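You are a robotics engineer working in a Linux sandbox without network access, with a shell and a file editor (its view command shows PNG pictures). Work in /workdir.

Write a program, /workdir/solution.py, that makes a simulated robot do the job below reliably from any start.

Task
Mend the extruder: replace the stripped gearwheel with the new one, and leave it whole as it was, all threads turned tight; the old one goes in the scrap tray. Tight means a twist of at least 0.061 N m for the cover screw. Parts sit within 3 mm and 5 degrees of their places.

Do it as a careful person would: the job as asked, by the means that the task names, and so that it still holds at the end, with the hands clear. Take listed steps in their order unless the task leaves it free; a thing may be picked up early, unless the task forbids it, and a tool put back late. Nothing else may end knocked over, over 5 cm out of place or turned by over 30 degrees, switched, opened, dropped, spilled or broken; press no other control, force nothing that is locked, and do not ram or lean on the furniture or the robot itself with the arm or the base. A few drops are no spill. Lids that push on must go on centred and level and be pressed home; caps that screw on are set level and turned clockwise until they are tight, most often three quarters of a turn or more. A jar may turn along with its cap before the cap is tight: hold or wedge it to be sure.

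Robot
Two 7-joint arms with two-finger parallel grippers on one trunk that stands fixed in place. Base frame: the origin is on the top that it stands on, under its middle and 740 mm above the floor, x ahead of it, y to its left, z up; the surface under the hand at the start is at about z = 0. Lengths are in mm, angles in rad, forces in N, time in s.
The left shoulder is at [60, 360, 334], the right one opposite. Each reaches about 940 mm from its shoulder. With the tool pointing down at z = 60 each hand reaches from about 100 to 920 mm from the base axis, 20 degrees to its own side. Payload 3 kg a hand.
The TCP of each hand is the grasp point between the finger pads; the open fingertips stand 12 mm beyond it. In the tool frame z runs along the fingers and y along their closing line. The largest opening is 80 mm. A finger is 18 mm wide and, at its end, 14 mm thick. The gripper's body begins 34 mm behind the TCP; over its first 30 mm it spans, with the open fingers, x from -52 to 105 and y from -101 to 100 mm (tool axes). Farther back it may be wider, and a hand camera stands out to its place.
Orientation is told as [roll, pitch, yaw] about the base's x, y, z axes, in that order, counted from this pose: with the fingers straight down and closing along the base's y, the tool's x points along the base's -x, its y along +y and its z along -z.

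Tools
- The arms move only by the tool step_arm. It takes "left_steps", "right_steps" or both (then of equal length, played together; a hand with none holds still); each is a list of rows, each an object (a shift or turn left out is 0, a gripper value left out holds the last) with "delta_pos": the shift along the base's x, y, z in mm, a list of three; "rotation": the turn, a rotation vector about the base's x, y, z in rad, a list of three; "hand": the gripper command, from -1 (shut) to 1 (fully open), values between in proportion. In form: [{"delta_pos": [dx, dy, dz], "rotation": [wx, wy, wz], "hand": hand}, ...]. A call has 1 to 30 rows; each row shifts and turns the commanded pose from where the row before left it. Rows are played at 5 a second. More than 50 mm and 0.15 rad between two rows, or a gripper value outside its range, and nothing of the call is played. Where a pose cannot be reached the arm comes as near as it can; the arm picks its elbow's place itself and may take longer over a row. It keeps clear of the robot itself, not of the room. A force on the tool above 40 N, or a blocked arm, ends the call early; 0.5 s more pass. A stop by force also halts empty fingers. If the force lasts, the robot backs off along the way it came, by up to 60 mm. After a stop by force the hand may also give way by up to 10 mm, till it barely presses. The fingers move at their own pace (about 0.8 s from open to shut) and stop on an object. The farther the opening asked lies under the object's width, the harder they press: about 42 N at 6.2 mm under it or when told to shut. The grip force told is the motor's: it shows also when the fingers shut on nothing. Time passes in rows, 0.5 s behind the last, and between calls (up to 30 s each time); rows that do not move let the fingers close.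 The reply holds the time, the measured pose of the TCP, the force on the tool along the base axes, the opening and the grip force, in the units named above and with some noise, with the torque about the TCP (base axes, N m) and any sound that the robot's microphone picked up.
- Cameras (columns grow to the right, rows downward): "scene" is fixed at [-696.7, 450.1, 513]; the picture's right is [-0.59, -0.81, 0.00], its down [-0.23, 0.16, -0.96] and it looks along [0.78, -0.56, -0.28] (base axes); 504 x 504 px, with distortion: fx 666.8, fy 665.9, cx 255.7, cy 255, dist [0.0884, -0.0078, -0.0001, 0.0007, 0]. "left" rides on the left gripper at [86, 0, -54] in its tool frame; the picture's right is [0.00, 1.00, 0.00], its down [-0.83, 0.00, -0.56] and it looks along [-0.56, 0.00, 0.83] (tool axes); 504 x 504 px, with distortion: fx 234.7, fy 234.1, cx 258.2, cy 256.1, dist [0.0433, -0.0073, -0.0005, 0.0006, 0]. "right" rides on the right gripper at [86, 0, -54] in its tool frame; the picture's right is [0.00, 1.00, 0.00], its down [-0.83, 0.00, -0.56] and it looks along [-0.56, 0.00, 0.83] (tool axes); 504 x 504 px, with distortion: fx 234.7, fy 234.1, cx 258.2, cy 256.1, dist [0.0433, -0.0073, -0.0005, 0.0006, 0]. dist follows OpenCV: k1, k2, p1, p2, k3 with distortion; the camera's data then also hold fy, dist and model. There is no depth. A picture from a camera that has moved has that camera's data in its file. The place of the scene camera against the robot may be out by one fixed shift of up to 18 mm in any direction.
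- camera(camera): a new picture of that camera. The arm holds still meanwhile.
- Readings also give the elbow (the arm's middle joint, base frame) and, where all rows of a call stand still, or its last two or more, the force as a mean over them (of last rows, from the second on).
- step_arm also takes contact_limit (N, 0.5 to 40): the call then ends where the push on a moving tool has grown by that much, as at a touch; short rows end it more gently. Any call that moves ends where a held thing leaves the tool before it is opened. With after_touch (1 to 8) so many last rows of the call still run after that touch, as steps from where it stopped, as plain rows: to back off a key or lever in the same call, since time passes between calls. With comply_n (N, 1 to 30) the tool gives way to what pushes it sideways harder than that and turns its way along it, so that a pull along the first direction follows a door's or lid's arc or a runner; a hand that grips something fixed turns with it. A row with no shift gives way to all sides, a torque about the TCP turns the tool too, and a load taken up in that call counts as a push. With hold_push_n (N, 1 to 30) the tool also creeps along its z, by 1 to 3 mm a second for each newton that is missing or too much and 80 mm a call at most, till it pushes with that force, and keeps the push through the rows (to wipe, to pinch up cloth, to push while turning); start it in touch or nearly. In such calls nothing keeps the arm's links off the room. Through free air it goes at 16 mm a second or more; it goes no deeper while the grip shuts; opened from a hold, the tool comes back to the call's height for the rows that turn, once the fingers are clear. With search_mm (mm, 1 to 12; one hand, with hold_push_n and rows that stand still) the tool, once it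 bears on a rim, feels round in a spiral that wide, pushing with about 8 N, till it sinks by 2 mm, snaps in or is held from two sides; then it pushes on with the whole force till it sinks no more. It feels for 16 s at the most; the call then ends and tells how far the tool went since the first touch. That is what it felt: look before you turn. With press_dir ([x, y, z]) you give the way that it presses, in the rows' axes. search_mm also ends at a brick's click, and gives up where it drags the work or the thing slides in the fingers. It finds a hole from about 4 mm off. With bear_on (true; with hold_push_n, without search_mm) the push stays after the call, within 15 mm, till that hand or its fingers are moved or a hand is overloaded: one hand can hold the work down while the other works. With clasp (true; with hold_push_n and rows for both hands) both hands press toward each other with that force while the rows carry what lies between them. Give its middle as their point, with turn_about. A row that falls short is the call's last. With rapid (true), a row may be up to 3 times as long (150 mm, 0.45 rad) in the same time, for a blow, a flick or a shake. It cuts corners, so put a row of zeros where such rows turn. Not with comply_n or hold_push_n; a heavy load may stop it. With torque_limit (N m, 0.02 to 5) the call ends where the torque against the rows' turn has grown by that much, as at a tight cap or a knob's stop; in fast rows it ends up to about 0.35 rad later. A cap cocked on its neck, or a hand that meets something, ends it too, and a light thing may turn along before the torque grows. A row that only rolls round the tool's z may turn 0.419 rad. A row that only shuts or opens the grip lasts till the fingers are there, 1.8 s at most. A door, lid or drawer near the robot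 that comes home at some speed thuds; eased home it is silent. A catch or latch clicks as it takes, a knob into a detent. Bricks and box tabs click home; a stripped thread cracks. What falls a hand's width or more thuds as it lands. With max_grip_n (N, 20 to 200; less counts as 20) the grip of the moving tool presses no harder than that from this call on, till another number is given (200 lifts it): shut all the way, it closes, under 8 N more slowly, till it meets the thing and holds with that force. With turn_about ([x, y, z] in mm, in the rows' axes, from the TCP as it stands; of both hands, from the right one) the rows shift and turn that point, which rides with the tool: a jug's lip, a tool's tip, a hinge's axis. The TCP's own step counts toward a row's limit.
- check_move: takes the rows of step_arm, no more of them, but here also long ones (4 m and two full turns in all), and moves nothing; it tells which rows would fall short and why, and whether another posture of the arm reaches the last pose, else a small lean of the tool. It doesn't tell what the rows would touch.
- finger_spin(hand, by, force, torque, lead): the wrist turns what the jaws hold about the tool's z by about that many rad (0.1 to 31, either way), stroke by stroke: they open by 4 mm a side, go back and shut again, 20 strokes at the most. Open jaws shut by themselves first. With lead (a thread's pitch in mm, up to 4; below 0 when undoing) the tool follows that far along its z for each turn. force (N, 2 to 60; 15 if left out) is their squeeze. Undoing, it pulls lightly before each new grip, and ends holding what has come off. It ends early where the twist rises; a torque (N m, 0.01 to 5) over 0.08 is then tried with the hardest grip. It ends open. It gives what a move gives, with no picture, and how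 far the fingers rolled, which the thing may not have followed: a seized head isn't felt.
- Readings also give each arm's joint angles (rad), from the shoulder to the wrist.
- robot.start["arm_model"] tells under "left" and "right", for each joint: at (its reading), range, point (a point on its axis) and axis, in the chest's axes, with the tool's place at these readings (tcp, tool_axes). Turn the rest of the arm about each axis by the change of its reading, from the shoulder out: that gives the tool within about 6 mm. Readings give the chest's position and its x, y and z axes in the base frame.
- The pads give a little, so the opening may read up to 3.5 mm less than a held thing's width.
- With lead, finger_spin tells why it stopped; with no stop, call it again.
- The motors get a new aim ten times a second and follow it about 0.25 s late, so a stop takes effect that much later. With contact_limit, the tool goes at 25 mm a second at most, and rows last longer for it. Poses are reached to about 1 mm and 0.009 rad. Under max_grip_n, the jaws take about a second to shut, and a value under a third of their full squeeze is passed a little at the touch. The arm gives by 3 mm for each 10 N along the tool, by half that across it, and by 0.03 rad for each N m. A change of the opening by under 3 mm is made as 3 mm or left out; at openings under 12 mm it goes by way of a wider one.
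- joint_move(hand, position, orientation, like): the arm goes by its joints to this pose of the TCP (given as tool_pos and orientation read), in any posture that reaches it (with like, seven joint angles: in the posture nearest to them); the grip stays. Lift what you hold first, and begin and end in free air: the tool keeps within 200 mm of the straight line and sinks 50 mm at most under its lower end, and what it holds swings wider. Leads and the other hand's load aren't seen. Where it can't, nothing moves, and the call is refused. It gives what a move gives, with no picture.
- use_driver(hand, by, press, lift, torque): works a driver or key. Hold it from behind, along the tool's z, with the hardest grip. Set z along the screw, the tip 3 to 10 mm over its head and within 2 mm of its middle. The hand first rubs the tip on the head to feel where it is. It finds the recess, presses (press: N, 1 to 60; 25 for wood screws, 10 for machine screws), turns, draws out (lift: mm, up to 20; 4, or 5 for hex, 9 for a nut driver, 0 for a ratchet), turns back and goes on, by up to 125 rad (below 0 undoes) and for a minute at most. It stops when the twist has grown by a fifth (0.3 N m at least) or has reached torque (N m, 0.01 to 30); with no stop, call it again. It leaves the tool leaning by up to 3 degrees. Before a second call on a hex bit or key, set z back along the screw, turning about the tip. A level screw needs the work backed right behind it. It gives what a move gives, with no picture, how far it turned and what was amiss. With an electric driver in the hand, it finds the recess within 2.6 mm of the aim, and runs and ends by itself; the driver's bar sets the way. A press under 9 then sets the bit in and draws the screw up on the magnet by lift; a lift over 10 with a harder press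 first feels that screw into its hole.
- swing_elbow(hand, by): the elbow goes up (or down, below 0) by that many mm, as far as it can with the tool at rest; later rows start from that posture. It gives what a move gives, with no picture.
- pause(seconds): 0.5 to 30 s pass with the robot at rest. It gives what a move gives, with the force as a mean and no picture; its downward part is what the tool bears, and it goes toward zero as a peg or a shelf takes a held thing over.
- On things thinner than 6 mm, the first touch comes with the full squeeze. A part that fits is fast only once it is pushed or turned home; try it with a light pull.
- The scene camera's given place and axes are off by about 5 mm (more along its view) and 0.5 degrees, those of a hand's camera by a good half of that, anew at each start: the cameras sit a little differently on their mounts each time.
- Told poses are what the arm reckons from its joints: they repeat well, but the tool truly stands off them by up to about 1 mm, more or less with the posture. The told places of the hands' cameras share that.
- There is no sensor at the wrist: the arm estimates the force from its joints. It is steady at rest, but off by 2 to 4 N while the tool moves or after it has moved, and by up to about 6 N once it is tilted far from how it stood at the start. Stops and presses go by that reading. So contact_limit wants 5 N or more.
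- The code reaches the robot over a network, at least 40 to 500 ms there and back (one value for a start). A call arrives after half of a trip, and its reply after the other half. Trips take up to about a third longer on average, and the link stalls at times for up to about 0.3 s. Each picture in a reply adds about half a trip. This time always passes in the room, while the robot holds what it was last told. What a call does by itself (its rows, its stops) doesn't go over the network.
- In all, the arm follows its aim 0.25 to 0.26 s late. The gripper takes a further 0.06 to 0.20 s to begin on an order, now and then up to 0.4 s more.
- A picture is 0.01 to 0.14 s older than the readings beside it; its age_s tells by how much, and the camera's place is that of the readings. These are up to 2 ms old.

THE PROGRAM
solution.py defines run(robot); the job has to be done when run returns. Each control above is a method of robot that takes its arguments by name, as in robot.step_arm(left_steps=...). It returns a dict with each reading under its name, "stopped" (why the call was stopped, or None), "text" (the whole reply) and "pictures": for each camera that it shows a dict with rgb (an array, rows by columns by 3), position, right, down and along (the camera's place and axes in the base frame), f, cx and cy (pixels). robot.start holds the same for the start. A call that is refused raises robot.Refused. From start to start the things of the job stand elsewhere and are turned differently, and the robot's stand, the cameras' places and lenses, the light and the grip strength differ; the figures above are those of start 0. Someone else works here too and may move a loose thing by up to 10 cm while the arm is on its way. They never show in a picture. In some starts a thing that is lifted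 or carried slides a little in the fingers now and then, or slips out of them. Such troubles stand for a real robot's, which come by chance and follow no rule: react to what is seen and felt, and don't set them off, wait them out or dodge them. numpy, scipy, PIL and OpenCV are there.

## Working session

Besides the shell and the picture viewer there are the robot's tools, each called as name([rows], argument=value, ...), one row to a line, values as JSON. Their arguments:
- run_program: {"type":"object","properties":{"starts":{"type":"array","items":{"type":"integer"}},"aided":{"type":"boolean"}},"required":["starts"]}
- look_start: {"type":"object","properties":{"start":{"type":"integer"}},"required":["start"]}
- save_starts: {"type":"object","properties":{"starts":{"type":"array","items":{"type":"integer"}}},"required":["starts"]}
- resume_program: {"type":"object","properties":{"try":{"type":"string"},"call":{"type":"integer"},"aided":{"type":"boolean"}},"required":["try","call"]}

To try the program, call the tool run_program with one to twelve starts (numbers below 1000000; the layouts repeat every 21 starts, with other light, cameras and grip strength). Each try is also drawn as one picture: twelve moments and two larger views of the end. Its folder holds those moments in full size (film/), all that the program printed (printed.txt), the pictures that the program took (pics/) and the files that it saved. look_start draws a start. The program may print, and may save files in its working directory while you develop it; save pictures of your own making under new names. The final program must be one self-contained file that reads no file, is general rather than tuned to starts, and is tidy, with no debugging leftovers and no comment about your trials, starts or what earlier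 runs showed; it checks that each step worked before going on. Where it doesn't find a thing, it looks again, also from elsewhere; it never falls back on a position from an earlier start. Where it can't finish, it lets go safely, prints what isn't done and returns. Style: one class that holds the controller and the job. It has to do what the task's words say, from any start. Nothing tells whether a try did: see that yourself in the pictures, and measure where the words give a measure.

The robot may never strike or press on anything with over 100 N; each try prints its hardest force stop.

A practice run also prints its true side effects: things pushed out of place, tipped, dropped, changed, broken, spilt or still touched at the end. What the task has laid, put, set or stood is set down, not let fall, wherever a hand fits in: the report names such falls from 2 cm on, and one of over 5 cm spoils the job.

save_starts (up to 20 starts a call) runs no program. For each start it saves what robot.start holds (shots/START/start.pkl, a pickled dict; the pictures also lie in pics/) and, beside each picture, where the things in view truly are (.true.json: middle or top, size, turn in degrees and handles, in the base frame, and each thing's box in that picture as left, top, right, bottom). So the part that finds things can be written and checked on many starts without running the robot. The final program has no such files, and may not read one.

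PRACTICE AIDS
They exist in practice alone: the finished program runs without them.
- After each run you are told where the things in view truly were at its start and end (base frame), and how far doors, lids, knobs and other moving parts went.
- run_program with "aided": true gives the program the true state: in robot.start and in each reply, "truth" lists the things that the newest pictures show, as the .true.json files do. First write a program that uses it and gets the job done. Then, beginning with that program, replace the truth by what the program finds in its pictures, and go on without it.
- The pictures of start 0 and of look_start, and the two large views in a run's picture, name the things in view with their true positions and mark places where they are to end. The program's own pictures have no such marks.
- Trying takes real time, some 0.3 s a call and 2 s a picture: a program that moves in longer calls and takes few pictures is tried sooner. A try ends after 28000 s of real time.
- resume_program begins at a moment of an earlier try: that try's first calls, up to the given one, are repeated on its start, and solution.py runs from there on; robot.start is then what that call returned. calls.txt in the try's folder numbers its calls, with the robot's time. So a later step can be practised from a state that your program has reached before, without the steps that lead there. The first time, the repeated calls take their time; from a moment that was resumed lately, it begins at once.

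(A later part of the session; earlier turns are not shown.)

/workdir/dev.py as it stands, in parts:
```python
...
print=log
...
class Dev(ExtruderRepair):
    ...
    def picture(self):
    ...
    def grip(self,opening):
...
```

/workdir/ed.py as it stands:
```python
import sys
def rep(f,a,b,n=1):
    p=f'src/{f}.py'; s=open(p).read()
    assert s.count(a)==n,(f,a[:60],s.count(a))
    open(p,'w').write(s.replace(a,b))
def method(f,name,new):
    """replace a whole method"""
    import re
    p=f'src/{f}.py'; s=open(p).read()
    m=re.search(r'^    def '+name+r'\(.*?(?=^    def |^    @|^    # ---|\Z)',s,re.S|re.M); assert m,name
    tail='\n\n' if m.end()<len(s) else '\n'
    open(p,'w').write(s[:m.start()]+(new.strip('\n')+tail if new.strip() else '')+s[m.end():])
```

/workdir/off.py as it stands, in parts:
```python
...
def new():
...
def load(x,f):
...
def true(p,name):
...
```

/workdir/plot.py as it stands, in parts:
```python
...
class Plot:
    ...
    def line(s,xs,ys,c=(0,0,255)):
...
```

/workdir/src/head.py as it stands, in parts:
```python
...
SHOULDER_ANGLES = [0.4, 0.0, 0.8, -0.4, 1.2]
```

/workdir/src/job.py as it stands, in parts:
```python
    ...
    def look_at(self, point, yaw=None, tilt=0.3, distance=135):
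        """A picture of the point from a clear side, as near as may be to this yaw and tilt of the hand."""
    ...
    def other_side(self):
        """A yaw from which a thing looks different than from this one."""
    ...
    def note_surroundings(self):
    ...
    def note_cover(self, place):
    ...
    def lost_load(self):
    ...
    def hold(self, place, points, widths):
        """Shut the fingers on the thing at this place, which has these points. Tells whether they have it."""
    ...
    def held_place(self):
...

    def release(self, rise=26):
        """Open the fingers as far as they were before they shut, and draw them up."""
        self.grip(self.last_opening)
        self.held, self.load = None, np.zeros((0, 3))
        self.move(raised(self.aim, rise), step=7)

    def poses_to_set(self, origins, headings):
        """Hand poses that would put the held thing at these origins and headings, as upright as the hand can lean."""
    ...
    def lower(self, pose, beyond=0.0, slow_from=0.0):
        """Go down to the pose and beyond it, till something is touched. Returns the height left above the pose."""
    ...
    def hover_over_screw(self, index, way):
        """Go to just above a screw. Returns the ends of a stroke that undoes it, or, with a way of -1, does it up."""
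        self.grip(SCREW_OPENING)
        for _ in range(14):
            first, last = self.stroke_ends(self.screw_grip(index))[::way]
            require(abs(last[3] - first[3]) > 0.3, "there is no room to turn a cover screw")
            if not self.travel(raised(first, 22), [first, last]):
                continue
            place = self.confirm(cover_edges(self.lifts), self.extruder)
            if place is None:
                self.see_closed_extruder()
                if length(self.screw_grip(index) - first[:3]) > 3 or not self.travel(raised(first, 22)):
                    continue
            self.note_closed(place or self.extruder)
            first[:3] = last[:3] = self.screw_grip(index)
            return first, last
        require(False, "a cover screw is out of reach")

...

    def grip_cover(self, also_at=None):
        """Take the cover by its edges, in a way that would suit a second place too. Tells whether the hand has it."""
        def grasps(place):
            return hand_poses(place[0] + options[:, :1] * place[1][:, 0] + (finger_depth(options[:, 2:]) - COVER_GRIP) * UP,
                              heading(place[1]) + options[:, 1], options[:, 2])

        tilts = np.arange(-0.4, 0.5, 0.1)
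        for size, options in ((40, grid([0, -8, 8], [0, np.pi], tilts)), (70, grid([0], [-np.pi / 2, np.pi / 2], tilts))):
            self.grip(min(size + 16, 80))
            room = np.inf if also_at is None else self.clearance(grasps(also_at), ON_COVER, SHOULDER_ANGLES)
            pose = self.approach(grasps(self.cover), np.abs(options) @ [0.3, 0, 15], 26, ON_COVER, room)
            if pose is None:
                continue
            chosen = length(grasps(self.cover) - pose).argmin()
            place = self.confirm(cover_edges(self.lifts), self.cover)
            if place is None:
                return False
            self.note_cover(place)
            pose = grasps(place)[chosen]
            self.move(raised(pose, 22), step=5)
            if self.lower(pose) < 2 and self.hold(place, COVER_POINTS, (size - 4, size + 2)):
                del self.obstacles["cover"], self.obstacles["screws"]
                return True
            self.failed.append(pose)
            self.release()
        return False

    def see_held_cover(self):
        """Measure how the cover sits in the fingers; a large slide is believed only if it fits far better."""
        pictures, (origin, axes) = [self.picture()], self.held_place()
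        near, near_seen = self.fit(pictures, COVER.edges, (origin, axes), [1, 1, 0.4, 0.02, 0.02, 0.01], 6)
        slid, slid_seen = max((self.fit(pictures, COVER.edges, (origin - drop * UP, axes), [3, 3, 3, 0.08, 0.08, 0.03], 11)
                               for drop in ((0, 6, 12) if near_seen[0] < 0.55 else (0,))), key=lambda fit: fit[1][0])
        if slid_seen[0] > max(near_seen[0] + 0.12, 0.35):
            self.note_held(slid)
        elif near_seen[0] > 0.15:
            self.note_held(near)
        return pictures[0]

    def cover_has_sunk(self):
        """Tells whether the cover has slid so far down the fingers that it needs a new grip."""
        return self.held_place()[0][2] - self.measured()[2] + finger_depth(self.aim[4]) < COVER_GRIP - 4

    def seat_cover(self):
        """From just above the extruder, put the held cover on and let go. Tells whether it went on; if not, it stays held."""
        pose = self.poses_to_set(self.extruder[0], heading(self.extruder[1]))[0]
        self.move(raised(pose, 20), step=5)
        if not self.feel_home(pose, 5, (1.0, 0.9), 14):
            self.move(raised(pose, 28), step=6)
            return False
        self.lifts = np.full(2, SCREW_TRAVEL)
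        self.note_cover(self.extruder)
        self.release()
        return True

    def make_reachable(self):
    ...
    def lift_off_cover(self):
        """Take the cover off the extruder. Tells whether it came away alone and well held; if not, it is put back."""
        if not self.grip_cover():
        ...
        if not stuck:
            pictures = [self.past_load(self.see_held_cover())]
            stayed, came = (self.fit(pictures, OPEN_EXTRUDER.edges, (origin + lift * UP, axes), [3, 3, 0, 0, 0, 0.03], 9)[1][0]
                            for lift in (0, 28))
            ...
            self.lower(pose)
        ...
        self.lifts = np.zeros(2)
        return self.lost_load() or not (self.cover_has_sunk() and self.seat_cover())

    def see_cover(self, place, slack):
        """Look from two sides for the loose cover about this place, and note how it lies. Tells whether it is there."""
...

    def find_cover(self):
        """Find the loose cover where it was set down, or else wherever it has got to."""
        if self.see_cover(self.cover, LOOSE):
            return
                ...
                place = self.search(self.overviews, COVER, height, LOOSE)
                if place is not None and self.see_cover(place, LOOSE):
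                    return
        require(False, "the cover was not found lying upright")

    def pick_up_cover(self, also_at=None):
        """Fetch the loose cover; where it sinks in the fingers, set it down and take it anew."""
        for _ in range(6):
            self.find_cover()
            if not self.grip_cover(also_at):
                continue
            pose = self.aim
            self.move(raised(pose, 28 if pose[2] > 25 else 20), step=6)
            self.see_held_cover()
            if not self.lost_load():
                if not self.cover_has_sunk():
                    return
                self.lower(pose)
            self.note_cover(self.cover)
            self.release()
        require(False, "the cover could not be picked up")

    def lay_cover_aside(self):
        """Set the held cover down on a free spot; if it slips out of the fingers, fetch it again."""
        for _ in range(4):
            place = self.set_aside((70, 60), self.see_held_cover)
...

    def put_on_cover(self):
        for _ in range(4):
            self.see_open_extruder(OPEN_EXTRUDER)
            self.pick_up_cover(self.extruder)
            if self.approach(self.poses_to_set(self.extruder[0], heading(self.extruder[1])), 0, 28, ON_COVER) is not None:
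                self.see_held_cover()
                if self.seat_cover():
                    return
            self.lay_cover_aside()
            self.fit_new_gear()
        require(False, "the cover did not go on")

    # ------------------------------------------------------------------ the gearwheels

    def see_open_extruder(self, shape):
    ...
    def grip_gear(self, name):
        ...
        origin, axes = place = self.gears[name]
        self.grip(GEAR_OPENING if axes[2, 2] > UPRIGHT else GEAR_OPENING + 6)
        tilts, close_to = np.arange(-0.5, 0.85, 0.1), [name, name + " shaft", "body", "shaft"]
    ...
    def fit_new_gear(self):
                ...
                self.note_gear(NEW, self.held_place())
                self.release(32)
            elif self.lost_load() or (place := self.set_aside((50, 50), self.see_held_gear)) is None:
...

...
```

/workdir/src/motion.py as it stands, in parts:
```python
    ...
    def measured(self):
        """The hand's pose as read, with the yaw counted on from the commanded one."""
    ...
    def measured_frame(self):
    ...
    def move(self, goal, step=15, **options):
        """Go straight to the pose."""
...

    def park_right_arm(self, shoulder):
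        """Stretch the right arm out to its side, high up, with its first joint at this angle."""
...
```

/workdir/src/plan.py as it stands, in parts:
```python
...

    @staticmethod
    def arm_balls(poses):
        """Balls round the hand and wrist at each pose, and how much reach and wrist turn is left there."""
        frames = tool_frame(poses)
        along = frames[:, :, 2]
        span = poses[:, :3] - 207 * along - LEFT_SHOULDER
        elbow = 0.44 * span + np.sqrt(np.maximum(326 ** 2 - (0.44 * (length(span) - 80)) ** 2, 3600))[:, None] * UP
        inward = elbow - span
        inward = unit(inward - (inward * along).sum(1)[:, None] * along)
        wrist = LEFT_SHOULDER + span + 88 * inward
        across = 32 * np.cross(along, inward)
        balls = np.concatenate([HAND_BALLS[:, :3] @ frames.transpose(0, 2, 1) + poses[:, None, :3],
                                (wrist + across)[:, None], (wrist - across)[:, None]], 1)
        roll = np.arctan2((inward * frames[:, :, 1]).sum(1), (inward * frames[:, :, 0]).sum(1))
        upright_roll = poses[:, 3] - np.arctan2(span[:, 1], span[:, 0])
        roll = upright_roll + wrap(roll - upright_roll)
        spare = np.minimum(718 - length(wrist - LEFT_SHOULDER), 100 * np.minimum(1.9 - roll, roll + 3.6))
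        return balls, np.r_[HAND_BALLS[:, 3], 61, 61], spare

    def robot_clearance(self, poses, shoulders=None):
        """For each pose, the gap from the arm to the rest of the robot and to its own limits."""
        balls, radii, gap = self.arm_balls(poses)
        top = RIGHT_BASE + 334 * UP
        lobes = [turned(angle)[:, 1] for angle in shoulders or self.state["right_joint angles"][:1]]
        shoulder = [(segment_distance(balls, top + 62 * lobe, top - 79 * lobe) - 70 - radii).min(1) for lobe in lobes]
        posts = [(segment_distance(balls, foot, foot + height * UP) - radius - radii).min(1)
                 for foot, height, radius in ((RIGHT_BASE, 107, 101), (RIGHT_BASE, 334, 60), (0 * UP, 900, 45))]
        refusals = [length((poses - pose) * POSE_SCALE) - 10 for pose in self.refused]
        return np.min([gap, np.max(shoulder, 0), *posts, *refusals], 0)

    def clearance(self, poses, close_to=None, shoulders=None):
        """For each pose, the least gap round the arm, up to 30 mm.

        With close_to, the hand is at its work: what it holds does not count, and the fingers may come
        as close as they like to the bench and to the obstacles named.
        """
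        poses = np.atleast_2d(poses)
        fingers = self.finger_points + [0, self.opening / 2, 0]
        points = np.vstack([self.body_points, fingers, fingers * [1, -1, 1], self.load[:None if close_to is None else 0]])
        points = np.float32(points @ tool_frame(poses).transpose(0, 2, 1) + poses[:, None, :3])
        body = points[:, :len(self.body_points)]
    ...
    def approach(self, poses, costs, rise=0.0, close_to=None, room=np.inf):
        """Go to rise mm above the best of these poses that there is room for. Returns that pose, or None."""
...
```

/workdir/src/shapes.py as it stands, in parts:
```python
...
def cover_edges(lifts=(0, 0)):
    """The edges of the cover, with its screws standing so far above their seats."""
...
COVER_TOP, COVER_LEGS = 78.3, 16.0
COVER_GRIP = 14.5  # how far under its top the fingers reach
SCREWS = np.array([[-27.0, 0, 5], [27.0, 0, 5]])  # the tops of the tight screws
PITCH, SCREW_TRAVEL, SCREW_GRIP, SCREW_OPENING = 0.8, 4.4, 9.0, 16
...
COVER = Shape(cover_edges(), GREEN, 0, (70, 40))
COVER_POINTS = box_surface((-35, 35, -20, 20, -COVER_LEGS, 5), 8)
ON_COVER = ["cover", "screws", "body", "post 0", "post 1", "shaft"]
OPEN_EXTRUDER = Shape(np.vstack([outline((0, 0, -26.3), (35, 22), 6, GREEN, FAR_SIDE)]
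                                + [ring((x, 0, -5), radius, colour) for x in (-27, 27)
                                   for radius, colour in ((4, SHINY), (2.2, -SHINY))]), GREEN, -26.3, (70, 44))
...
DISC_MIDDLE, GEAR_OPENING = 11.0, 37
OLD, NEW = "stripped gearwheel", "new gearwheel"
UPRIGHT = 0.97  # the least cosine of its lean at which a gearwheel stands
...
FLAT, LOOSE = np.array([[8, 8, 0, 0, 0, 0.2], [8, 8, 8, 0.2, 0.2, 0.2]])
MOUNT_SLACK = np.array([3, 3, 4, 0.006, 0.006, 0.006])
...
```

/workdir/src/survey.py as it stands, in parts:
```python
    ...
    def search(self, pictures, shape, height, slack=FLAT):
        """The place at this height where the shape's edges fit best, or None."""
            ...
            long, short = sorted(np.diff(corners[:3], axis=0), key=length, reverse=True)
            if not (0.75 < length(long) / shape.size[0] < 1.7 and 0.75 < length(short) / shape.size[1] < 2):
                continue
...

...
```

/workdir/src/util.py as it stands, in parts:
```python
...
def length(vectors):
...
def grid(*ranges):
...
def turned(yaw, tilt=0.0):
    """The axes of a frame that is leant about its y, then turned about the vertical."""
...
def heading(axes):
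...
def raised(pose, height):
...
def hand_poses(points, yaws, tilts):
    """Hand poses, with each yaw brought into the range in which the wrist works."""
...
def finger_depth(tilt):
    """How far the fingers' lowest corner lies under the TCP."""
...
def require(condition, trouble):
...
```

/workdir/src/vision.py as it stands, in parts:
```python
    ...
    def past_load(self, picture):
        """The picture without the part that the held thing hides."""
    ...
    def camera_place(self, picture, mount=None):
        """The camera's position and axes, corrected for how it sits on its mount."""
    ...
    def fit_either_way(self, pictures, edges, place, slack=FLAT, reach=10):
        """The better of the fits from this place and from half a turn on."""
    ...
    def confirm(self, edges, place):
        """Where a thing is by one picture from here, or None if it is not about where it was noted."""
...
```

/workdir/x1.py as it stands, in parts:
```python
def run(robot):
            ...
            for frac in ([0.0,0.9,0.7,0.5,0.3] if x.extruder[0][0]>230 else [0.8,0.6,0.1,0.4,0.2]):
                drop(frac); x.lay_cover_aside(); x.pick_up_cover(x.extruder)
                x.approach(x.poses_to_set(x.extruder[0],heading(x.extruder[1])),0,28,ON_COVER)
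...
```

```bash
cd /workdir && cat x1.py && python3 - <<'EOF'
from ed import *
rep('motion','''    def park_right_arm(''','''    def set_opening(self, opening):
        """Set the empty fingers to this opening; if they meet something on the way, do it higher up."""
        before = self.opening
        for _ in range(3):
            if self.grip(opening) < opening + 3:
                return
            self.grip(before)
            self.move(raised(self.aim, 20), step=7)
        require(False, "something stays between the fingers")

    def park_right_arm(''')
rep('job','''        self.grip(SCREW_OPENING)
        for _ in range(14):''','''        self.set_opening(SCREW_OPENING)
        for _ in range(14):''')
rep('job','self.grip(GEAR_OPENING if','self.set_opening(GEAR_OPENING if')
rep('job','def release(self, rise=26):','def release(self, rise=31):')
rep('job','self.release(32)','self.release(38)')
rep('job','''        self.note_cover(self.extruder)
        self.release()
        return True
''','''        self.note_cover(self.extruder)
        self.release(pose[2] + 32 - self.aim[2])
        return True
''')
method('job','grip_cover','''
    @staticmethod
    def cover_grasps(place, options):
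        """Hand poses for two edges of the cover, from rows of an offset along it, a turn from its heading, and a tilt."""
        origin, axes = place
        offset, turn, tilt = options.T
        lines = turned(turn)[:, :, 1] @ axes.T
        poses = hand_poses(origin - 4 * axes[:, 2] + offset[:, None] * axes[:, 0], np.arctan2(-lines[:, 0], lines[:, 1]), tilt)
        poses[:, 2] = np.maximum(poses[:, 2] + 4 - COVER_GRIP, 1.2) + finger_depth(tilt)
        return poses

    def grip_cover(self, also_at=None):
        """Take the cover by its edges, so that it can be set level, here or at a second place. Tells whether the hand has it."""
        axes = self.cover[1]
        level, tilts = axes[2, 2] > UPRIGHT, np.arange(-0.4, 0.75, 0.1)
        ways = [(1, 40, grid([0, -8, 8], [0, np.pi], tilts)), (0, 70, grid([0], [-np.pi / 2, np.pi / 2], tilts))]
        for across, size, options in sorted(ways, key=lambda way: max(abs(axes[2, way[0]]), 0.25)):
            if abs(axes[2, across]) > 0.72:
                continue
            self.set_opening(min(size + 16, 80))
            grasps = self.cover_grasps(self.cover, options)
            needed = options[:, 2] - np.arctan2(turned(grasps[:, 3])[:, :, 0] @ axes[:, 2], axes[2, 2])
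            costs = (np.abs(options) @ [0.3, 0, 15 if level else 3] + 25 * (np.abs(needed - 0.15) - 0.45).clip(0)
                     + 12 * (self.clearance(grasps, ["cover", "screws"], SHOULDER_ANGLES) < 1.5))
            room = np.inf
            if also_at is not None and level:
                room = self.clearance(self.cover_grasps(also_at, options), ON_COVER, SHOULDER_ANGLES)
            pose = self.approach(grasps, costs, 28, ["cover", "screws", "base plate", "tray"], room)
            if pose is None:
                continue
            place = self.confirm(cover_edges(self.lifts), self.cover) if level else self.cover
            if place is None:
                return False
            self.note_cover(place)
            pose = self.cover_grasps(place, options)[length(grasps - pose).argmin()]
            self.move(raised(pose, 25), step=5)
            left = self.lower(pose)
            if 1.5 < left < 8.5:  # a finger stands on something beside the cover
                self.move(raised(self.aim, 1.5))
            if left < 8.5 and self.hold(self.squared(place, across), COVER_POINTS, (size - 4, size + 5)):
                del self.obstacles["cover"], self.obstacles["screws"]
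                return True
            self.failed.append(pose)
            self.release()
        return False

    def squared(self, place, across):
        """The place of a thing once the fingers have centred it and set this axis of it along their closing line."""
        (origin, axes), line = place, self.measured_frame()[:, 1]
        turn = Rotation.from_rotvec(np.cross(axes[:, across], line) * np.sign(axes[:, across] @ line))
        return origin - (origin - self.measured()[:3]) @ line * line, turn.as_matrix() @ axes
''')
rep('job','''        """Measure how the cover sits in the fingers; a large slide is believed only if it fits far better."""''',
'''        """Measure how the cover sits in the fingers, and tell by how much it has sunk in them.

        A large slide is believed only if it fits far better than a small one.
        """''')
rep('job','''        return pictures[0]

    def cover_has_sunk(self):
        """Tells whether the cover has slid so far down the fingers that it needs a new grip."""
        return self.held_place()[0][2] - self.measured()[2] + finger_depth(self.aim[4]) < COVER_GRIP - 4
''','''        return origin[2] - self.held_place()[0][2]
''')
rep('job','''            pictures = [self.past_load(self.see_held_cover())]
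''','''            sunk = self.see_held_cover()
            pictures = [self.past_load(self.picture())]
''')
rep('job','not (self.cover_has_sunk() and self.seat_cover())','not (sunk > COVER_SLIDE and self.seat_cover())')
rep('shapes','COVER_GRIP = 14.5  # how far under its top the fingers reach\n','COVER_GRIP, COVER_SLIDE = 14.5, 4.0  # how far under its top the fingers reach, and how much of that it may slide\n')
method('job','pick_up_cover','''
    def pick_up_cover(self, also_at=None):
        """Fetch the loose cover; where it sinks in the fingers, set it down and take it anew.

        Tells whether it lay level and is held deep, as it must be to be put on.
        """
        for _ in range(6):
            self.find_cover()
            if not self.grip_cover(also_at):
                continue
            pose, (origin, axes) = self.aim, self.cover
            self.move(raised(pose, 28), step=6)
            if self.see_held_cover() < COVER_SLIDE and not self.lost_load():
                return axes[2, 2] > UPRIGHT and origin[2] - pose[2] + finger_depth(pose[4]) > COVER_GRIP - COVER_SLIDE
            if not self.lost_load():
                self.lower(pose)
            self.note_cover(self.cover)
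            self.release()
        require(False, "the cover could not be picked up")
''')
method('job','put_on_cover','''
    def put_on_cover(self):
        for _ in range(5):
            self.see_open_extruder(OPEN_EXTRUDER)
            origin, axes = self.extruder
            if self.pick_up_cover(self.extruder) and self.approach(self.poses_to_set(origin, heading(axes)), 0, 28, ON_COVER) is not None:
                self.see_held_cover()
                if self.seat_cover():
                    del self.obstacles[NEW], self.obstacles[NEW + " shaft"]
                    return
            self.lay_cover_aside()
            self.fit_new_gear()
        require(False, "the cover did not go on")
''')
method('job','see_cover','''
    def see_cover(self, place):
        """Look from two sides for the loose cover about this place, and note how it lies. Tells whether it is there."""
        self.note_cover(place)
        origin, axes = place
        if axes[2, 2] > 0.9:
            pictures = [self.look_at(origin), self.look_at(origin, self.other_side(), 0.1)]
        else:
            facing = (np.arctan2(-axes[1, 2], -axes[0, 2]) + 5.3) % (2 * np.pi) - 5.3
            pictures = [self.look_at(origin, facing + aside, tilt) for aside, tilt in ((-0.4, 0.2), (0.4, -0.2))]
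        place, seen = self.fit_either_way(pictures, COVER.edges, place, LOOSE, 12)
        if seen.mean() > 0.6:
            self.note_cover(place)
        return seen.mean() > 0.6
''')
rep('job','self.see_cover(self.cover, LOOSE)','self.see_cover(self.cover)')
rep('job','self.see_cover(place, LOOSE)','self.see_cover(place)')
rep('job','"the cover was not found lying upright"','"the cover was not found with its top showing"')
rep('survey','0.75 < length(long) / shape.size[0] < 1.7 and 0.75 < length(short) / shape.size[1] < 2','0.55 < length(long) / shape.size[0] < 1.7 and 0.25 < length(short) / shape.size[1] < 2')
EOF
cat > t13.py <<'EOF'
exec(open('off.py').read())
rs=np.random.default_rng(1)
for r in sorted(glob.glob('runs/03[67]*')):
    out=[]
    for k in range(3):
        x=new(); P=[]
        for n in (1,2,3):
            p=load(x,f'{r}/p00{n}_survey.pkl'); P.append(p)
        if k:
            m=rs.normal(0,1,6)*MOUNT_SLACK*1.2
            for p in P: p['position'],p['axes']=x.camera_place(p,m)
        c=true(P[0],'extruder cover')['centre']; t0=time.process_time()
        pl=x.search(P,COVER,COVER_TOP); x.overviews=P; x.note_surroundings()
        out.append(('none' if pl is None else (pl[0][:2]-c[:2]).round(1).tolist(),''.join(k[0] for k in x.obstacles if 'socket' not in k),round(time.process_time()-t0)))
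    print(r[5:],*out,pickle.load(open(sorted(glob.glob(r+'/p*pkl'))[-1],'rb'))[1]['mount'][:3].round(1))
EOF
python3 t13.py
```

```text
def run(robot):
    x=Dev(Spy(robot)); rs=np.random.default_rng(int(abs(robot.start['left_tool_pos'][1])*10+robot.start['left_gripper_width']*10))
    def drop(frac):
        # carry toward a free spot, and open the fingers on the way
        spots,headings,costs=x.free_spots((70,60),x.aim)
        goal=raised(x.poses_to_rest(spots[:1],headings[:1])[0],24); goal[3]=x.aim[3]
        way=x.route(goal) or [goal]; poses=np.array(x.paced(way)); k=max(1,int(frac*len(poses)))
        x.play(poses[:k]); w=x.last_opening
        x.call('step_arm',left_steps=[{'hand':w/40-1}]); x.call('pause',seconds=1); x.call('step_arm',left_steps=[{'hand':-1}]) if 0 else None
        log('DROP from',x.aim); x.held_width=999; x.picture()
    try:
        x.prepare()
        if x.extruder[0][1]>-180:
            x.undo_screws(); x.survey(); x.first_overviews=x.overviews
            x.note_gear(NEW,(np.r_[x.gear_spots(None)[0][:2],0],np.eye(3))); x.lift_off_cover()
            for frac in ([0.0,0.9,0.7,0.5,0.3] if x.extruder[0][0]>230 else [0.8,0.6,0.1,0.4,0.2]):
                drop(frac); x.lay_cover_aside(); x.pick_up_cover(x.extruder)
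                x.approach(x.poses_to_set(x.extruder[0],heading(x.extruder[1])),0,28,ON_COVER)
        else:
            x.survey(); x.first_overviews=x.overviews
            x.note_gear(NEW,(np.r_[x.gear_spots(None)[0][:2],0],np.eye(3)))
            drops=0
            for _ in range(14):
                x.find_gear(NEW); up=x.gears[NEW][1][2,2]>UPRIGHT
                if up and drops==4: break
                if not x.grip_gear(NEW): continue
                if up:
                    to=x.aim+np.r_[unit(x.extruder[0][:2]-x.aim[:2])*rs.uniform(10,50),rs.uniform(25,60),0,0]
                    x.travel(to); x.move(x.aim+[0,0,0,0,rs.uniform(-.3,.3)])
                    x.call('step_arm',left_steps=[{'hand':37/40-1}]); x.call('pause',seconds=1); log('DROP from',x.aim); drops+=1
                    x.let_go_of_gear(NEW)
                elif (place:=x.set_aside((50,50),x.see_held_gear)) is None: x.let_go_of_gear(NEW)
                else: x.note_gear(NEW,place)
    except Exception: log(traceback.format_exc())
    log('END',x.robot.n,x.robot.t)
036_start50 ([-0.6, -0.1], 'rblt', 3) ([-0.5, -0.1], 'rblt', 2) ([-0.6, -0.1], 'rblt', 3) [ 1.9  1.6 -7.9]
036_start54 ([0.3, 0.6], 'rblt', 2) ([0.3, 0.6], 'rblt', 2) ([0.4, 0.6], 'blt', 2) [-1.4 -0.8 -4.4]
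036_start56 ([0.4, -0.3], 'rblt', 2) ([0.3, -0.2], 'rblt', 2) ([0.3, -0.3], 'rblt', 2) [-2.4 -1.5  2.7]
036_start60 ([-0.2, 0.8], 'rblt', 3) ([-0.3, 0.8], 'rblt', 2) ([-0.3, 0.8], 'rblt', 2) [ 2.3 -1.6  0.8]
037_start44 ([0.7, 1.9], 'blt', 3) ([1.1, 2.4], 'blt', 3) ([0.6, 2.2], 'blt', 2) [ 0.2  1.1 -1.4]
037_start51 ([-0.5, 0.3], 'rblt', 2) ([-0.4, 0.2], 'rblt', 2) ([-0.5, 0.2], 'rblt', 2) [1.7 0.  0.9]
037_start58 ([-0.4, 0.2], 'rblt', 2) ([-0.6, -0.0], 'rblt', 2) ([-0.6, -0.0], 'rblt', 3) [0. 0. 0.]
037_start61 ([0.7, -0.5], 'rblt', 3) ([0.8, -0.3], 'rblt', 3) ([0.7, -0.3], 'rblt', 3) [-0.7 -2.1 -3.4]
037_start63 ([-0.6, 0.6], 'rblt', 3) ([-0.7, 0.4], 'rblt', 2) ([-0.6, 0.5], 'rblt', 2) [ 1.8 -0.2 -4.2]
037_start68 ([0.8, 0.6], 'rblt', 3) ([0.9, 0.6], 'rblt', 2) ([0.8, 0.6], 'rblt', 2) [-2.4  0.   6.2]
037_start73 ([-0.5, -0.6], 'rblt', 2) ([-0.5, -0.7], 'lt', 2) ([-0.4, -0.6], 'rblt', 2) [0. 0. 0.]
037_start87 ([0.6, 0.1], 'rblt', 2) ([0.7, 0.2], 'rblt', 3) ([0.3, 0.3], 'rblt', 3) [2.1 0.8 0.6]
```

```bash
cd /workdir && ls && cat build.sh && cat dev.py && wc -l src/*.py
```

```text
__pycache__
build.sh
cov.py
dev.py
dg.py
e1.py
e10.py
e11.py
e12.py
e12.tmp
e13.py
e14.py
e15.py
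e16.py
e17.py
e18.py
e19.py
e2.py
e20.py
e21.py
e22.py
e23.py
e3.py
e4.py
e5.py
e6.py
e7.py
e8.py
e9.py
ed.py
hand.py
kin.py
lib0.py
lib1.py
man.py
mk.sh
mont.py
off.py
old
pics
plot.py
runs
shots
solution.py
src
start0
strip.py
t1.py
t10.py
t11.py
t12.py
t13.py
t2.py
t3.py
t4.py
t5.py
t6.py
t7.py
t8.py
t9.py
tab.py
tmp
v.sh
x1.py
x2.py
#!/bin/bash
# build.sh [extra files]: assembles solution.py
cd /workdir; F=""
for n in head util shapes init motion plan vision survey gear job tail; do [ -f src/$n.py ] && F="$F src/$n.py"; done
cat $F "$@" > solution.py; python3 -m py_compile solution.py && wc -l solution.py


import builtins, pickle, traceback, time, inspect
_LOG=open('log.txt','w')
np.set_printoptions(suppress=True,precision=2,linewidth=200)
def log(*a): builtins.print(*a,file=_LOG,flush=True)
print=log
SHORT={'gearwheel':'new','extruder body':'body','extruder cover':'cov','cover screw':'scr','stripped gearwheel':'old','scrap tray':'tray','red hex driver':'drv'}
def fmt(v):
    if isinstance(v,tuple) and len(v)==2 and getattr(v[1],'shape',0)==(3,3):
        e=np.degrees(Rotation.from_matrix(v[1]).as_euler('xyz')); return f'<{np.round(v[0],1).tolist()} {np.round(e,1).tolist()}>'.replace(', ',',')
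    if isinstance(v,(tuple,list)): return '('+' '.join(fmt(u) for u in v[:8])+')'
    if isinstance(v,dict): return f"pic{v.get('n','')}"
    if isinstance(v,np.ndarray): return str(np.round(v,2).tolist()).replace(', ',',') if v.size<13 else f'a{v.shape}'
    if isinstance(v,float): return f'{v:.2f}'
    return str(v)[:60]
class Spy:
    def __init__(s,robot): s._r=robot; s.start=robot.start; s.Refused=robot.Refused; s.n=0; s.truth=[]; s.t=0
    def __getattr__(s,name):
        def f(**k):
            s.n+=1
            rep=getattr(s._r,name)(**k)
            s.truth=rep.get('truth') or s.truth; s.t=rep.get('t',s.t)
            odd={a:b for a,b in rep.items() if b and not a.startswith(('left_','right_','chest','left joints','right joints')) and a not in('t','text','pictures','truth','arm_model','taken','stops so far') and not (name=='check_move' and 'short' not in a)}
            odd={a:b for a,b in odd.items() if not a.startswith('stopped in')}
            if odd: log(f'    ! call {s.n} t={s.t} {name}',str(odd).replace('the force on the tool changed by as much as was asked','touch').replace("; the commanded pose now lies on the row's line, as far along as the tool got",'')[:200],*([rep['left_tool_pos'],rep['left_contact_force']] if 'left_tool_pos' in rep else []))
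            if name=='joint_move': log(f'    joint_move t={s.t}',rep['right_joint angles'][:3])
            return rep
        return f
class Dev(ExtruderRepair):
    depth=0; pics=0; seen={}
    def picture(self):
        p=super().picture(); self.pics+=1; p['n']=self.pics
        tag=[f.function for f in inspect.stack()[1:9] if f.function not in('w','<listcomp>','look_at','picture','<genexpr>')][0]
        T=self.robot.truth; out=[]
        for t in T:
            if t['name'] in SHORT:
                k=SHORT[t['name']]; d=f"{[int(v) for v in t['centre']]}y{t['yaw']:.0f}t{t['tilt']}".replace(' ','')
                if k=="scr": k+=str(sum(u["name"]==t["name"] and (u["centre"][0]+2*u["centre"][1]<t["centre"][0]+2*t["centre"][1]) for u in T))
                if self.seen.get(k)!=d: out.append(k[:3]+d)
                self.seen[k]=d
        log('  '*self.depth+f'pic{self.pics} call {self.robot.n} t={self.robot.t} {fmt(self.measured())} w={self.width}',*out)
        d={k:v for k,v in self.state.items() if k not in('pictures','text')}; d.update(truth=T,mount=self.mount,held=self.held,load=self.load,extruder=self.extruder,balance=self.balance,yaw=self.measured()[3])
        pickle.dump(({k:v for k,v in p.items() if k not in('image','clear','past load')},d),open(f'p{self.pics:03d}_{tag}.pkl','wb'))
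        p['truth']=T
        return p
    def grip(self,opening):
        if opening and 4<self.width<10: _LOG.write(f"[{self.width} {self.state['left_torque'][2]}]")
        return super().grip(opening)
def trace(name,args=True,enter=False):
    f=getattr(Dev,name)
    def w(self,*a,**k):
        if enter: log('  '*self.depth+f'> {name} call {self.robot.n} t={self.robot.t}',fmt(a) if args and a else '')
        self.depth+=1; t0=time.process_time()
        try: r=f(self,*a,**k)
        finally: self.depth-=1
        dt=time.process_time()-t0
        if not enter or r is not None: log('  '*self.depth+name,fmt(a) if args and not enter else '','=',fmt(r),f'cpu {dt:.0f}' if dt>3 else '')
        return r
    setattr(Dev,name,w)
for n in 'approach search fit hold gear_spots fit_gear brownness screw_lifts sight_held_gear'.split(): trace(n,False)
for n in 'lower cover_has_sunk'.split(): trace(n)
for n in 'find_cover withdraw find_extruder take_off_cover scrap_old_gear fit_new_gear put_on_cover tighten_screws turn_screw grip_cover lift_off_cover survey shift_extruder grip_gear insert_gear feel_home find_gear set_aside put_in_tray'.split():
    if hasattr(Dev,n): trace(n,n in('turn_screw','find_gear','shift_extruder'),True)
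_ns=Dev.note_surroundings
def quiet(self):
    global log
    l=log; log=lambda *a:None
    try: _ns(self)
    finally: log=l
    log('  '*self.depth+'around',*[k[:3]+fmt(v[0][:2]) for k,v in self.obstacles.items() if k in('red driver','leaflet','tray')])
Dev.note_surroundings=quiet
def run(robot):
    x=Dev(Spy(robot))
    try: x.run()
    except Exception: log(traceback.format_exc())
    log('mount',x.mount*[1,1,1,57.3,57.3,57.3]); log('END',x.robot.n,x.robot.t)
   65 src/gear.py
   34 src/head.py
   27 src/init.py
  783 src/job.py
   90 src/motion.py
  170 src/plan.py
  121 src/shapes.py
   85 src/survey.py
    4 src/tail.py
   89 src/util.py
  137 src/vision.py
 1605 total
```

```bash
cd /workdir && cat src/head.py src/util.py src/shapes.py src/init.py
```

```text
"""Mend the extruder: swap its stripped gearwheel for the new one.

The left hand does the work and its camera does the looking; the right arm is parked aside.
The two cover screws are turned with the fingers and stay in the cover while it is off.

Lengths are in mm and angles in rad. A hand pose is (x, y, z, yaw, tilt): the fingers close
along a level line, and tilt is the lean about that line. A thing's place is (origin, axes).
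"""
import contextlib
import re
from collections import namedtuple

import cv2
import numpy as np
from scipy.spatial.transform import Rotation

UP = np.array([0.0, 0.0, 1.0])
FINGERS_DOWN = np.diag([-1.0, 1.0, -1.0])
POSE_SCALE = np.array([1, 1, 1, 130, 200])  # about how far the hand's parts go for a unit of each

# The robot. Boxes are x, y and z ranges in the tool frame; a finger's y counts from its pad.
LEFT_SHOULDER = np.array([60.0, 360.0, 334.0])
RIGHT_BASE = np.array([60.0, -360.0, 0.0])
CAMERA_PLACE, CAMERA_AXIS = np.array([86.0, 0.0, -54.0]), np.array([-0.56, 0.0, 0.83])
HAND_BOXES = [(-25, 25, -102, 102, -70, -34), (-31, 31, -104, 104, -115, -70), (-53, -28, -18, 18, -81, -42),
              (72, 108, -17, 17, -82, -45), (28, 72, -6, 6, -95, -62)]
FINGER_BOXES = [(-9, 9, 0, 14, -4, 12), (-11, 11, 6, 22, -18, -4), (-12, 12, 10, 27, -34, -18)]
# Balls (x, y, z, radius) by which the arms keep apart; those from WRIST_BALLS on are the wrist.
HAND_BALLS = np.array([(0, y, z, 20) for y in (-82, -41, 41, 82) for z in (-57, -92)]
                      + [(93, 0, -65, 15), (7, 0, -57, 58), (4, 46, -125, 44), (0, 0, -140, 48),
                         (0, 0, -185, 48), (0, 0, -234, 48)], float)
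WRIST_BALLS = 10
OPEN_AIR = np.array([270.0, -60.0, 260.0])
SHOULDER_ANGLES = [0.4, 0.0, 0.8, -0.4, 1.2]


def wrap(angle):
    return (angle + np.pi) % (2 * np.pi) - np.pi


def length(vectors):
    return np.sqrt((np.asarray(vectors) ** 2).sum(-1))


def unit(vectors):
    return vectors / np.maximum(length(vectors), 1e-9)[..., None]


def grid(*ranges):
    return np.stack(np.meshgrid(*ranges, indexing="ij"), -1).reshape(-1, len(ranges))


def turned(yaw, tilt=0.0):
    """The axes of a frame that is leant about its y, then turned about the vertical."""
    c, s, ct, st = np.broadcast_arrays(np.cos(yaw), np.sin(yaw), np.cos(tilt), np.sin(tilt))
    return np.stack([c * ct, -s, c * st, s * ct, c, s * st, -st, 0 * c, ct], -1).reshape(*c.shape, 3, 3)


def heading(axes):
    return np.arctan2(axes[1, 0], axes[0, 0])


def tool_frame(pose):
    return turned(pose[..., 3], pose[..., 4]) @ FINGERS_DOWN


def raised(pose, height):
    return pose + np.array([0, 0, height, 0, 0])


def between(start, end, spacing):
    """Hand poses along the straight line, without its start."""
    count = int(length((end - start) * POSE_SCALE) / spacing) + 1
    return start + (end - start) * np.arange(1, count + 1)[:, None] / count


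def box_surface(box, spacing):
    points = grid(*[np.linspace(a, b, int(np.ceil((b - a) / spacing)) + 1) for a, b in np.reshape(box, (3, 2))])
    return points[((points == points.min(0)) | (points == points.max(0))).any(1)]


def box_distance(points, half):
    beyond = np.abs(points) - half
    return length(np.maximum(beyond, 0)) + np.minimum(beyond.max(-1), 0)


def segment_distance(points, start, end):
    along = np.clip((points - start) @ (end - start) / length(end - start) ** 2, 0, 1)
    return length(points - start - along[..., None] * (end - start))


def sample(image, pixels):
    """The image's values at a two-dimensional array of pixel places; zero outside it."""
    return cv2.remap(image, np.clip(pixels, -9, 2000).astype(np.float32), None, cv2.INTER_LINEAR)


def blurred(image, sigma):
    return cv2.GaussianBlur(np.float32(image), (0, 0), sigma)


def tint(image, colour):
    """How strongly each pixel leans to the colour, whatever its brightness."""
    image = blurred(image, 0.8)
    return image @ np.float32(colour) / (image.mean(2) + 10)


def mean_where(maps, shown):
    return (maps * shown).sum(0) / np.maximum(shown.sum(0), 1)


def hand_poses(points, yaws, tilts):
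    """Hand poses, with each yaw brought into the range in which the wrist works."""
    return np.c_[points, (yaws + 5.5) % (2 * np.pi) - 5.5, tilts + 0 * yaws]


def finger_depth(tilt):
    """How far the fingers' lowest corner lies under the TCP."""
    return 12 * np.cos(tilt) + 9 * np.abs(np.sin(tilt))


def require(condition, trouble):
    if not condition:
        raise RuntimeError(trouble)


ALL_ROUND, FAR_SIDE, FLANKS = (-2, 2), (-2, 0.05), (-0.2, 0.2)  # how much an edge may face the camera


def outline(centre, half, radius, colour, shows=ALL_ROUND, spacing=1.5):
    """Edge points of a level, rounded rectangle whose inside has more of the colour than its outside.

    A row holds a point, its outward normal, the colour, and where it shows.
    """
    a, b = half[0] - radius, half[1] - radius
    count = int(1.6 * radius / spacing) + 1
    rows = []
    for quarter, (x, y) in enumerate([(a, b), (-a, b), (-a, -b), (a, -b)]):
        arc = (quarter + np.arange(0.5, count) / count) * np.pi / 2
        rows += [(x + radius * np.cos(t), y + radius * np.sin(t), np.cos(t), np.sin(t)) for t in arc]
    for side in (-1, 1):
        rows += [(x, side * half[1], 0, side) for x in np.arange(spacing / 2 - a, a, spacing)]
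        rows += [(side * half[0], y, side, 0) for y in np.arange(spacing / 2 - b, b, spacing)]
    return np.array([(x + centre[0], y + centre[1], centre[2], u, v, 0, *colour, *shows) for x, y, u, v in rows])


def ring(centre, radius, colour, shows=ALL_ROUND):
    return outline(centre, (radius, radius), radius, colour, shows, spacing=1.0)


def cover_edges(lifts=(0, 0)):
    """The edges of the cover, with its screws standing so far above their seats."""
    heads = [ring(top + lift * UP, 4.1, -GREEN, FAR_SIDE if lift > SEATED else ALL_ROUND) for top, lift in zip(SCREWS, lifts)]
    return np.vstack([outline((0, 0, 0), (35, 20), 7, GREEN, FAR_SIDE), ring((5, 0, 0), 4.2, -GREEN), *heads])


def marks(radius, angles, heights, line, facing, weight):
    """Spots on a gearwheel where a line shows or, with a weight below zero, where none does.

    A row holds radius, angle from the camera's side and height, the line's direction, from where it is
    seen (outward, along the axis, from anywhere), and its weight.
    """
    spots = grid([radius], np.radians(angles), heights)
    return np.c_[spots, np.tile([*line, *facing, weight / len(spots)], (len(spots), 1))]


def gear_marks():
    outward, around, axial = np.eye(3)
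    near, far, whole, sides = np.arange(-70, 71, 14), np.arange(100, 261, 16), np.arange(0, 360, 15), [-90, 90]
    rows = [marks(13, near, np.arange(7.4, 15, 1.8), axial, (1, 0, 0), 1),
            marks(4.85, sides, np.arange(16, 24), axial, (0, 1, 0.5), 0.3),
            marks(6.3, sides, np.arange(16, 24), axial, (0, 1, 0.5), -0.3),
            marks(4.2, near, [23], around, (0, 1, 0.5), 0.2), marks(4, near, [25.5], around, (0, 1, 0.5), -0.2)]
    for way, shaft, end in ((1, np.arange(24, 32), 31.8), (-1, np.arange(1, 7), 0)):
        face, facing, past_disc = [11 + 4 * way], (0, way, 0), (0, way, 0.6)
        rows += [marks(12.8, whole, face, outward, facing, 1), marks(11, whole, face, outward, facing, -1),
                 marks(11.9, whole, face, around, facing, 1), marks(10.5, whole, face, around, facing, -1),
                 marks(14.7, far, face, outward, facing, -0.3), marks(13.6, near, [11 - 5.6 * way], axial, (0, way, 0.15), -0.6),
                 marks(3.95, sides, shaft, axial, past_disc, 0.6), marks(5.3, sides, shaft[2:], axial, past_disc, -0.6),
                 marks(3, whole, [end], around, facing, 0.5), marks(1.5, whole[::2], [end], around, facing, -0.5)]
    return np.vstack(rows)


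def peaks(score, least, count):
    """The places of the highest, well separated values on a map of the bench."""
    score, found = score.copy(), []
    while len(found) < count and score.max() > least:
        found.append(BENCH.reshape(-1, 2)[score.argmax()])
        score[length(BENCH - found[-1]) < 22] = -np.inf
    return found


def on_map(bench_map, points):
    return sample(np.float32(bench_map), (points[..., :2] - BENCH[0, 0])[..., ::-1] / 2)


# Colours, as weights of red, green and blue.
GREEN, RED, BLUE, BRASS = np.array([[-0.5, 1, -0.5], [1, -0.5, -0.5], [-0.5, -0.5, 1], [1, -0.3, -0.7]])
SHINY = BRASS + 0.25  # brass, or a glare on it

# A thing with a flat, coloured top: its edges, its colour, and that top's height in its frame and size.
Shape = namedtuple("Shape", "edges colour top size")

# The extruder and its cover share a frame: x along them, from the pinion to the gearwheel, and the
# origin in the middle of the cover's top when it is on.
COVER_TOP, COVER_LEGS = 78.3, 16.0
COVER_GRIP, COVER_SLIDE = 14.5, 4.0  # how far under its top the fingers reach, and how much of that it may slide
SCREWS = np.array([[-27.0, 0, 5], [27.0, 0, 5]])  # the tops of the tight screws
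PITCH, SCREW_TRAVEL, SCREW_GRIP, SCREW_OPENING = 0.8, 4.4, 9.0, 16
SEATED = 1.2  # the most by which a screw that is down may seem to stand above its seat
TEST_TWIST = 0.12  # N m: twice what is asked, since the arm tells a twist only roughly
BUSH = np.array([5.0, 0, -25.3])
COVER = Shape(cover_edges(), GREEN, 0, (70, 40))
COVER_POINTS = box_surface((-35, 35, -20, 20, -COVER_LEGS, 5), 8)
ON_COVER = ["cover", "screws", "body", "post 0", "post 1", "shaft"]
OPEN_EXTRUDER = Shape(np.vstack([outline((0, 0, -26.3), (35, 22), 6, GREEN, FAR_SIDE)]
                                + [ring((x, 0, -5), radius, colour) for x in (-27, 27)
                                   for radius, colour in ((4, SHINY), (2.2, -SHINY))]), GREEN, -26.3, (70, 44))
EMPTY_BUSH = np.vstack([ring(BUSH, 7, SHINY), ring(BUSH, 4.2, -SHINY)])
EMPTY_EXTRUDER = OPEN_EXTRUDER._replace(edges=np.vstack([OPEN_EXTRUDER.edges, EMPTY_BUSH]))

# A gearwheel's origin is the end of its short stub; the toothed disc lies 7 to 15 mm above it.
GEAR_MARKS = gear_marks()
GEAR_POINTS = np.vstack([outline((0, 0, z), (radius, radius), radius, UP, spacing=5)[:, :3]
                         for radius, z in ((4, 0), (13, 7), (13, 15), (4, 24), (4, 32))])
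DISC_MIDDLE, GEAR_OPENING = 11.0, 37
OLD, NEW = "stripped gearwheel", "new gearwheel"
UPRIGHT = 0.97  # the least cosine of its lean at which a gearwheel stands
GEAR_LEANS = [[0], [0.61], [2.09], [1.3, np.pi]]  # standing, tipped, head down, and propped on something
GEAR_HINT, GEAR_SEEN, GEAR_PLAIN = 0.75, 1.05, 1.45  # scores: worth a closer look, seen from two sides, beyond doubt

TRAY_TOP, TRAY_DEPTH = 26.0, 22.0
TRAY = Shape(outline((0, 0, 0), (50, 42.5), 10, RED, FAR_SIDE, spacing=3), RED, 0, (100, 85))
DRIVER_TOP = 149.0
DRIVER = np.vstack([ring((0, 0, z), 12.2, RED, FLANKS) for z in range(-60, -8, 6)]
                   + [ring((0, 0, 0), 8.3, -RED, (0.3, 2))])

# How far a guess at a place may be off: a shift and a turn.
FLAT, LOOSE = np.array([[8, 8, 0, 0, 0, 0.2], [8, 8, 8, 0.2, 0.2, 0.2]])
MOUNT_SLACK = np.array([3, 3, 4, 0.006, 0.006, 0.006])

# The part of the bench that is searched, as a map with cells of 2 mm, and hand poses that overlook it.
BENCH = grid(np.arange(-80.0, 520, 2), np.arange(-720.0, 220, 2)).reshape(300, 470, 2)
OVERVIEWS = [(290, -60, 380, 0, 0.45), (300, -300, 345, 0, 0.35), (260, -180, 380, -3.1, 0.35)]
MORE_OVERVIEWS = [(290, -370, 350, -1.6, 0.0), (330, 40, 380, -0.8, 0.3)]


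class ExtruderRepair:
    def __init__(self, robot):
        self.robot = robot
        self.state = robot.start
        self.random = np.random.default_rng(0)
        self.aim = np.zeros(5)
        self.aim, self.aim_frame = self.measured(), self.measured_frame()
        self.opening = self.last_opening = 80.0
        self.load = np.zeros((0, 3))  # points on what the hand holds, in the tool frame
        self.obstacles = {}  # name: (centre, axes, half sizes, rounding)
        self.refused = []  # hand poses that the arm would not take
        self.failed = []  # hand poses at which a grip came to nothing
        self.body_points = np.vstack([box_surface(box, 12) for box in HAND_BOXES])
        self.finger_points = np.vstack([box_surface(box, 9) for box in FINGER_BOXES])
        self.balance = None  # gains that take the colour cast out of the pictures
        self.mount = np.zeros(6)  # the camera's shift and turn from where it is told to be
        self.mount_slack = MOUNT_SLACK
        self.held = None  # the place of what the hand holds, in the tool frame
        self.held_width = 0.0
        self.held_points = self.load
        self.overviews = self.first_overviews = self.gear_pictures = []
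        self.gears = {}  # name: the place where it was last
        self.gripped = self.first_sight = None  # how a gearwheel sat and showed as the fingers shut on it
        self.lifts = np.zeros(2)  # how far each screw stands above its seat
        self.extruder = self.home = self.tray = self.cover = None
```

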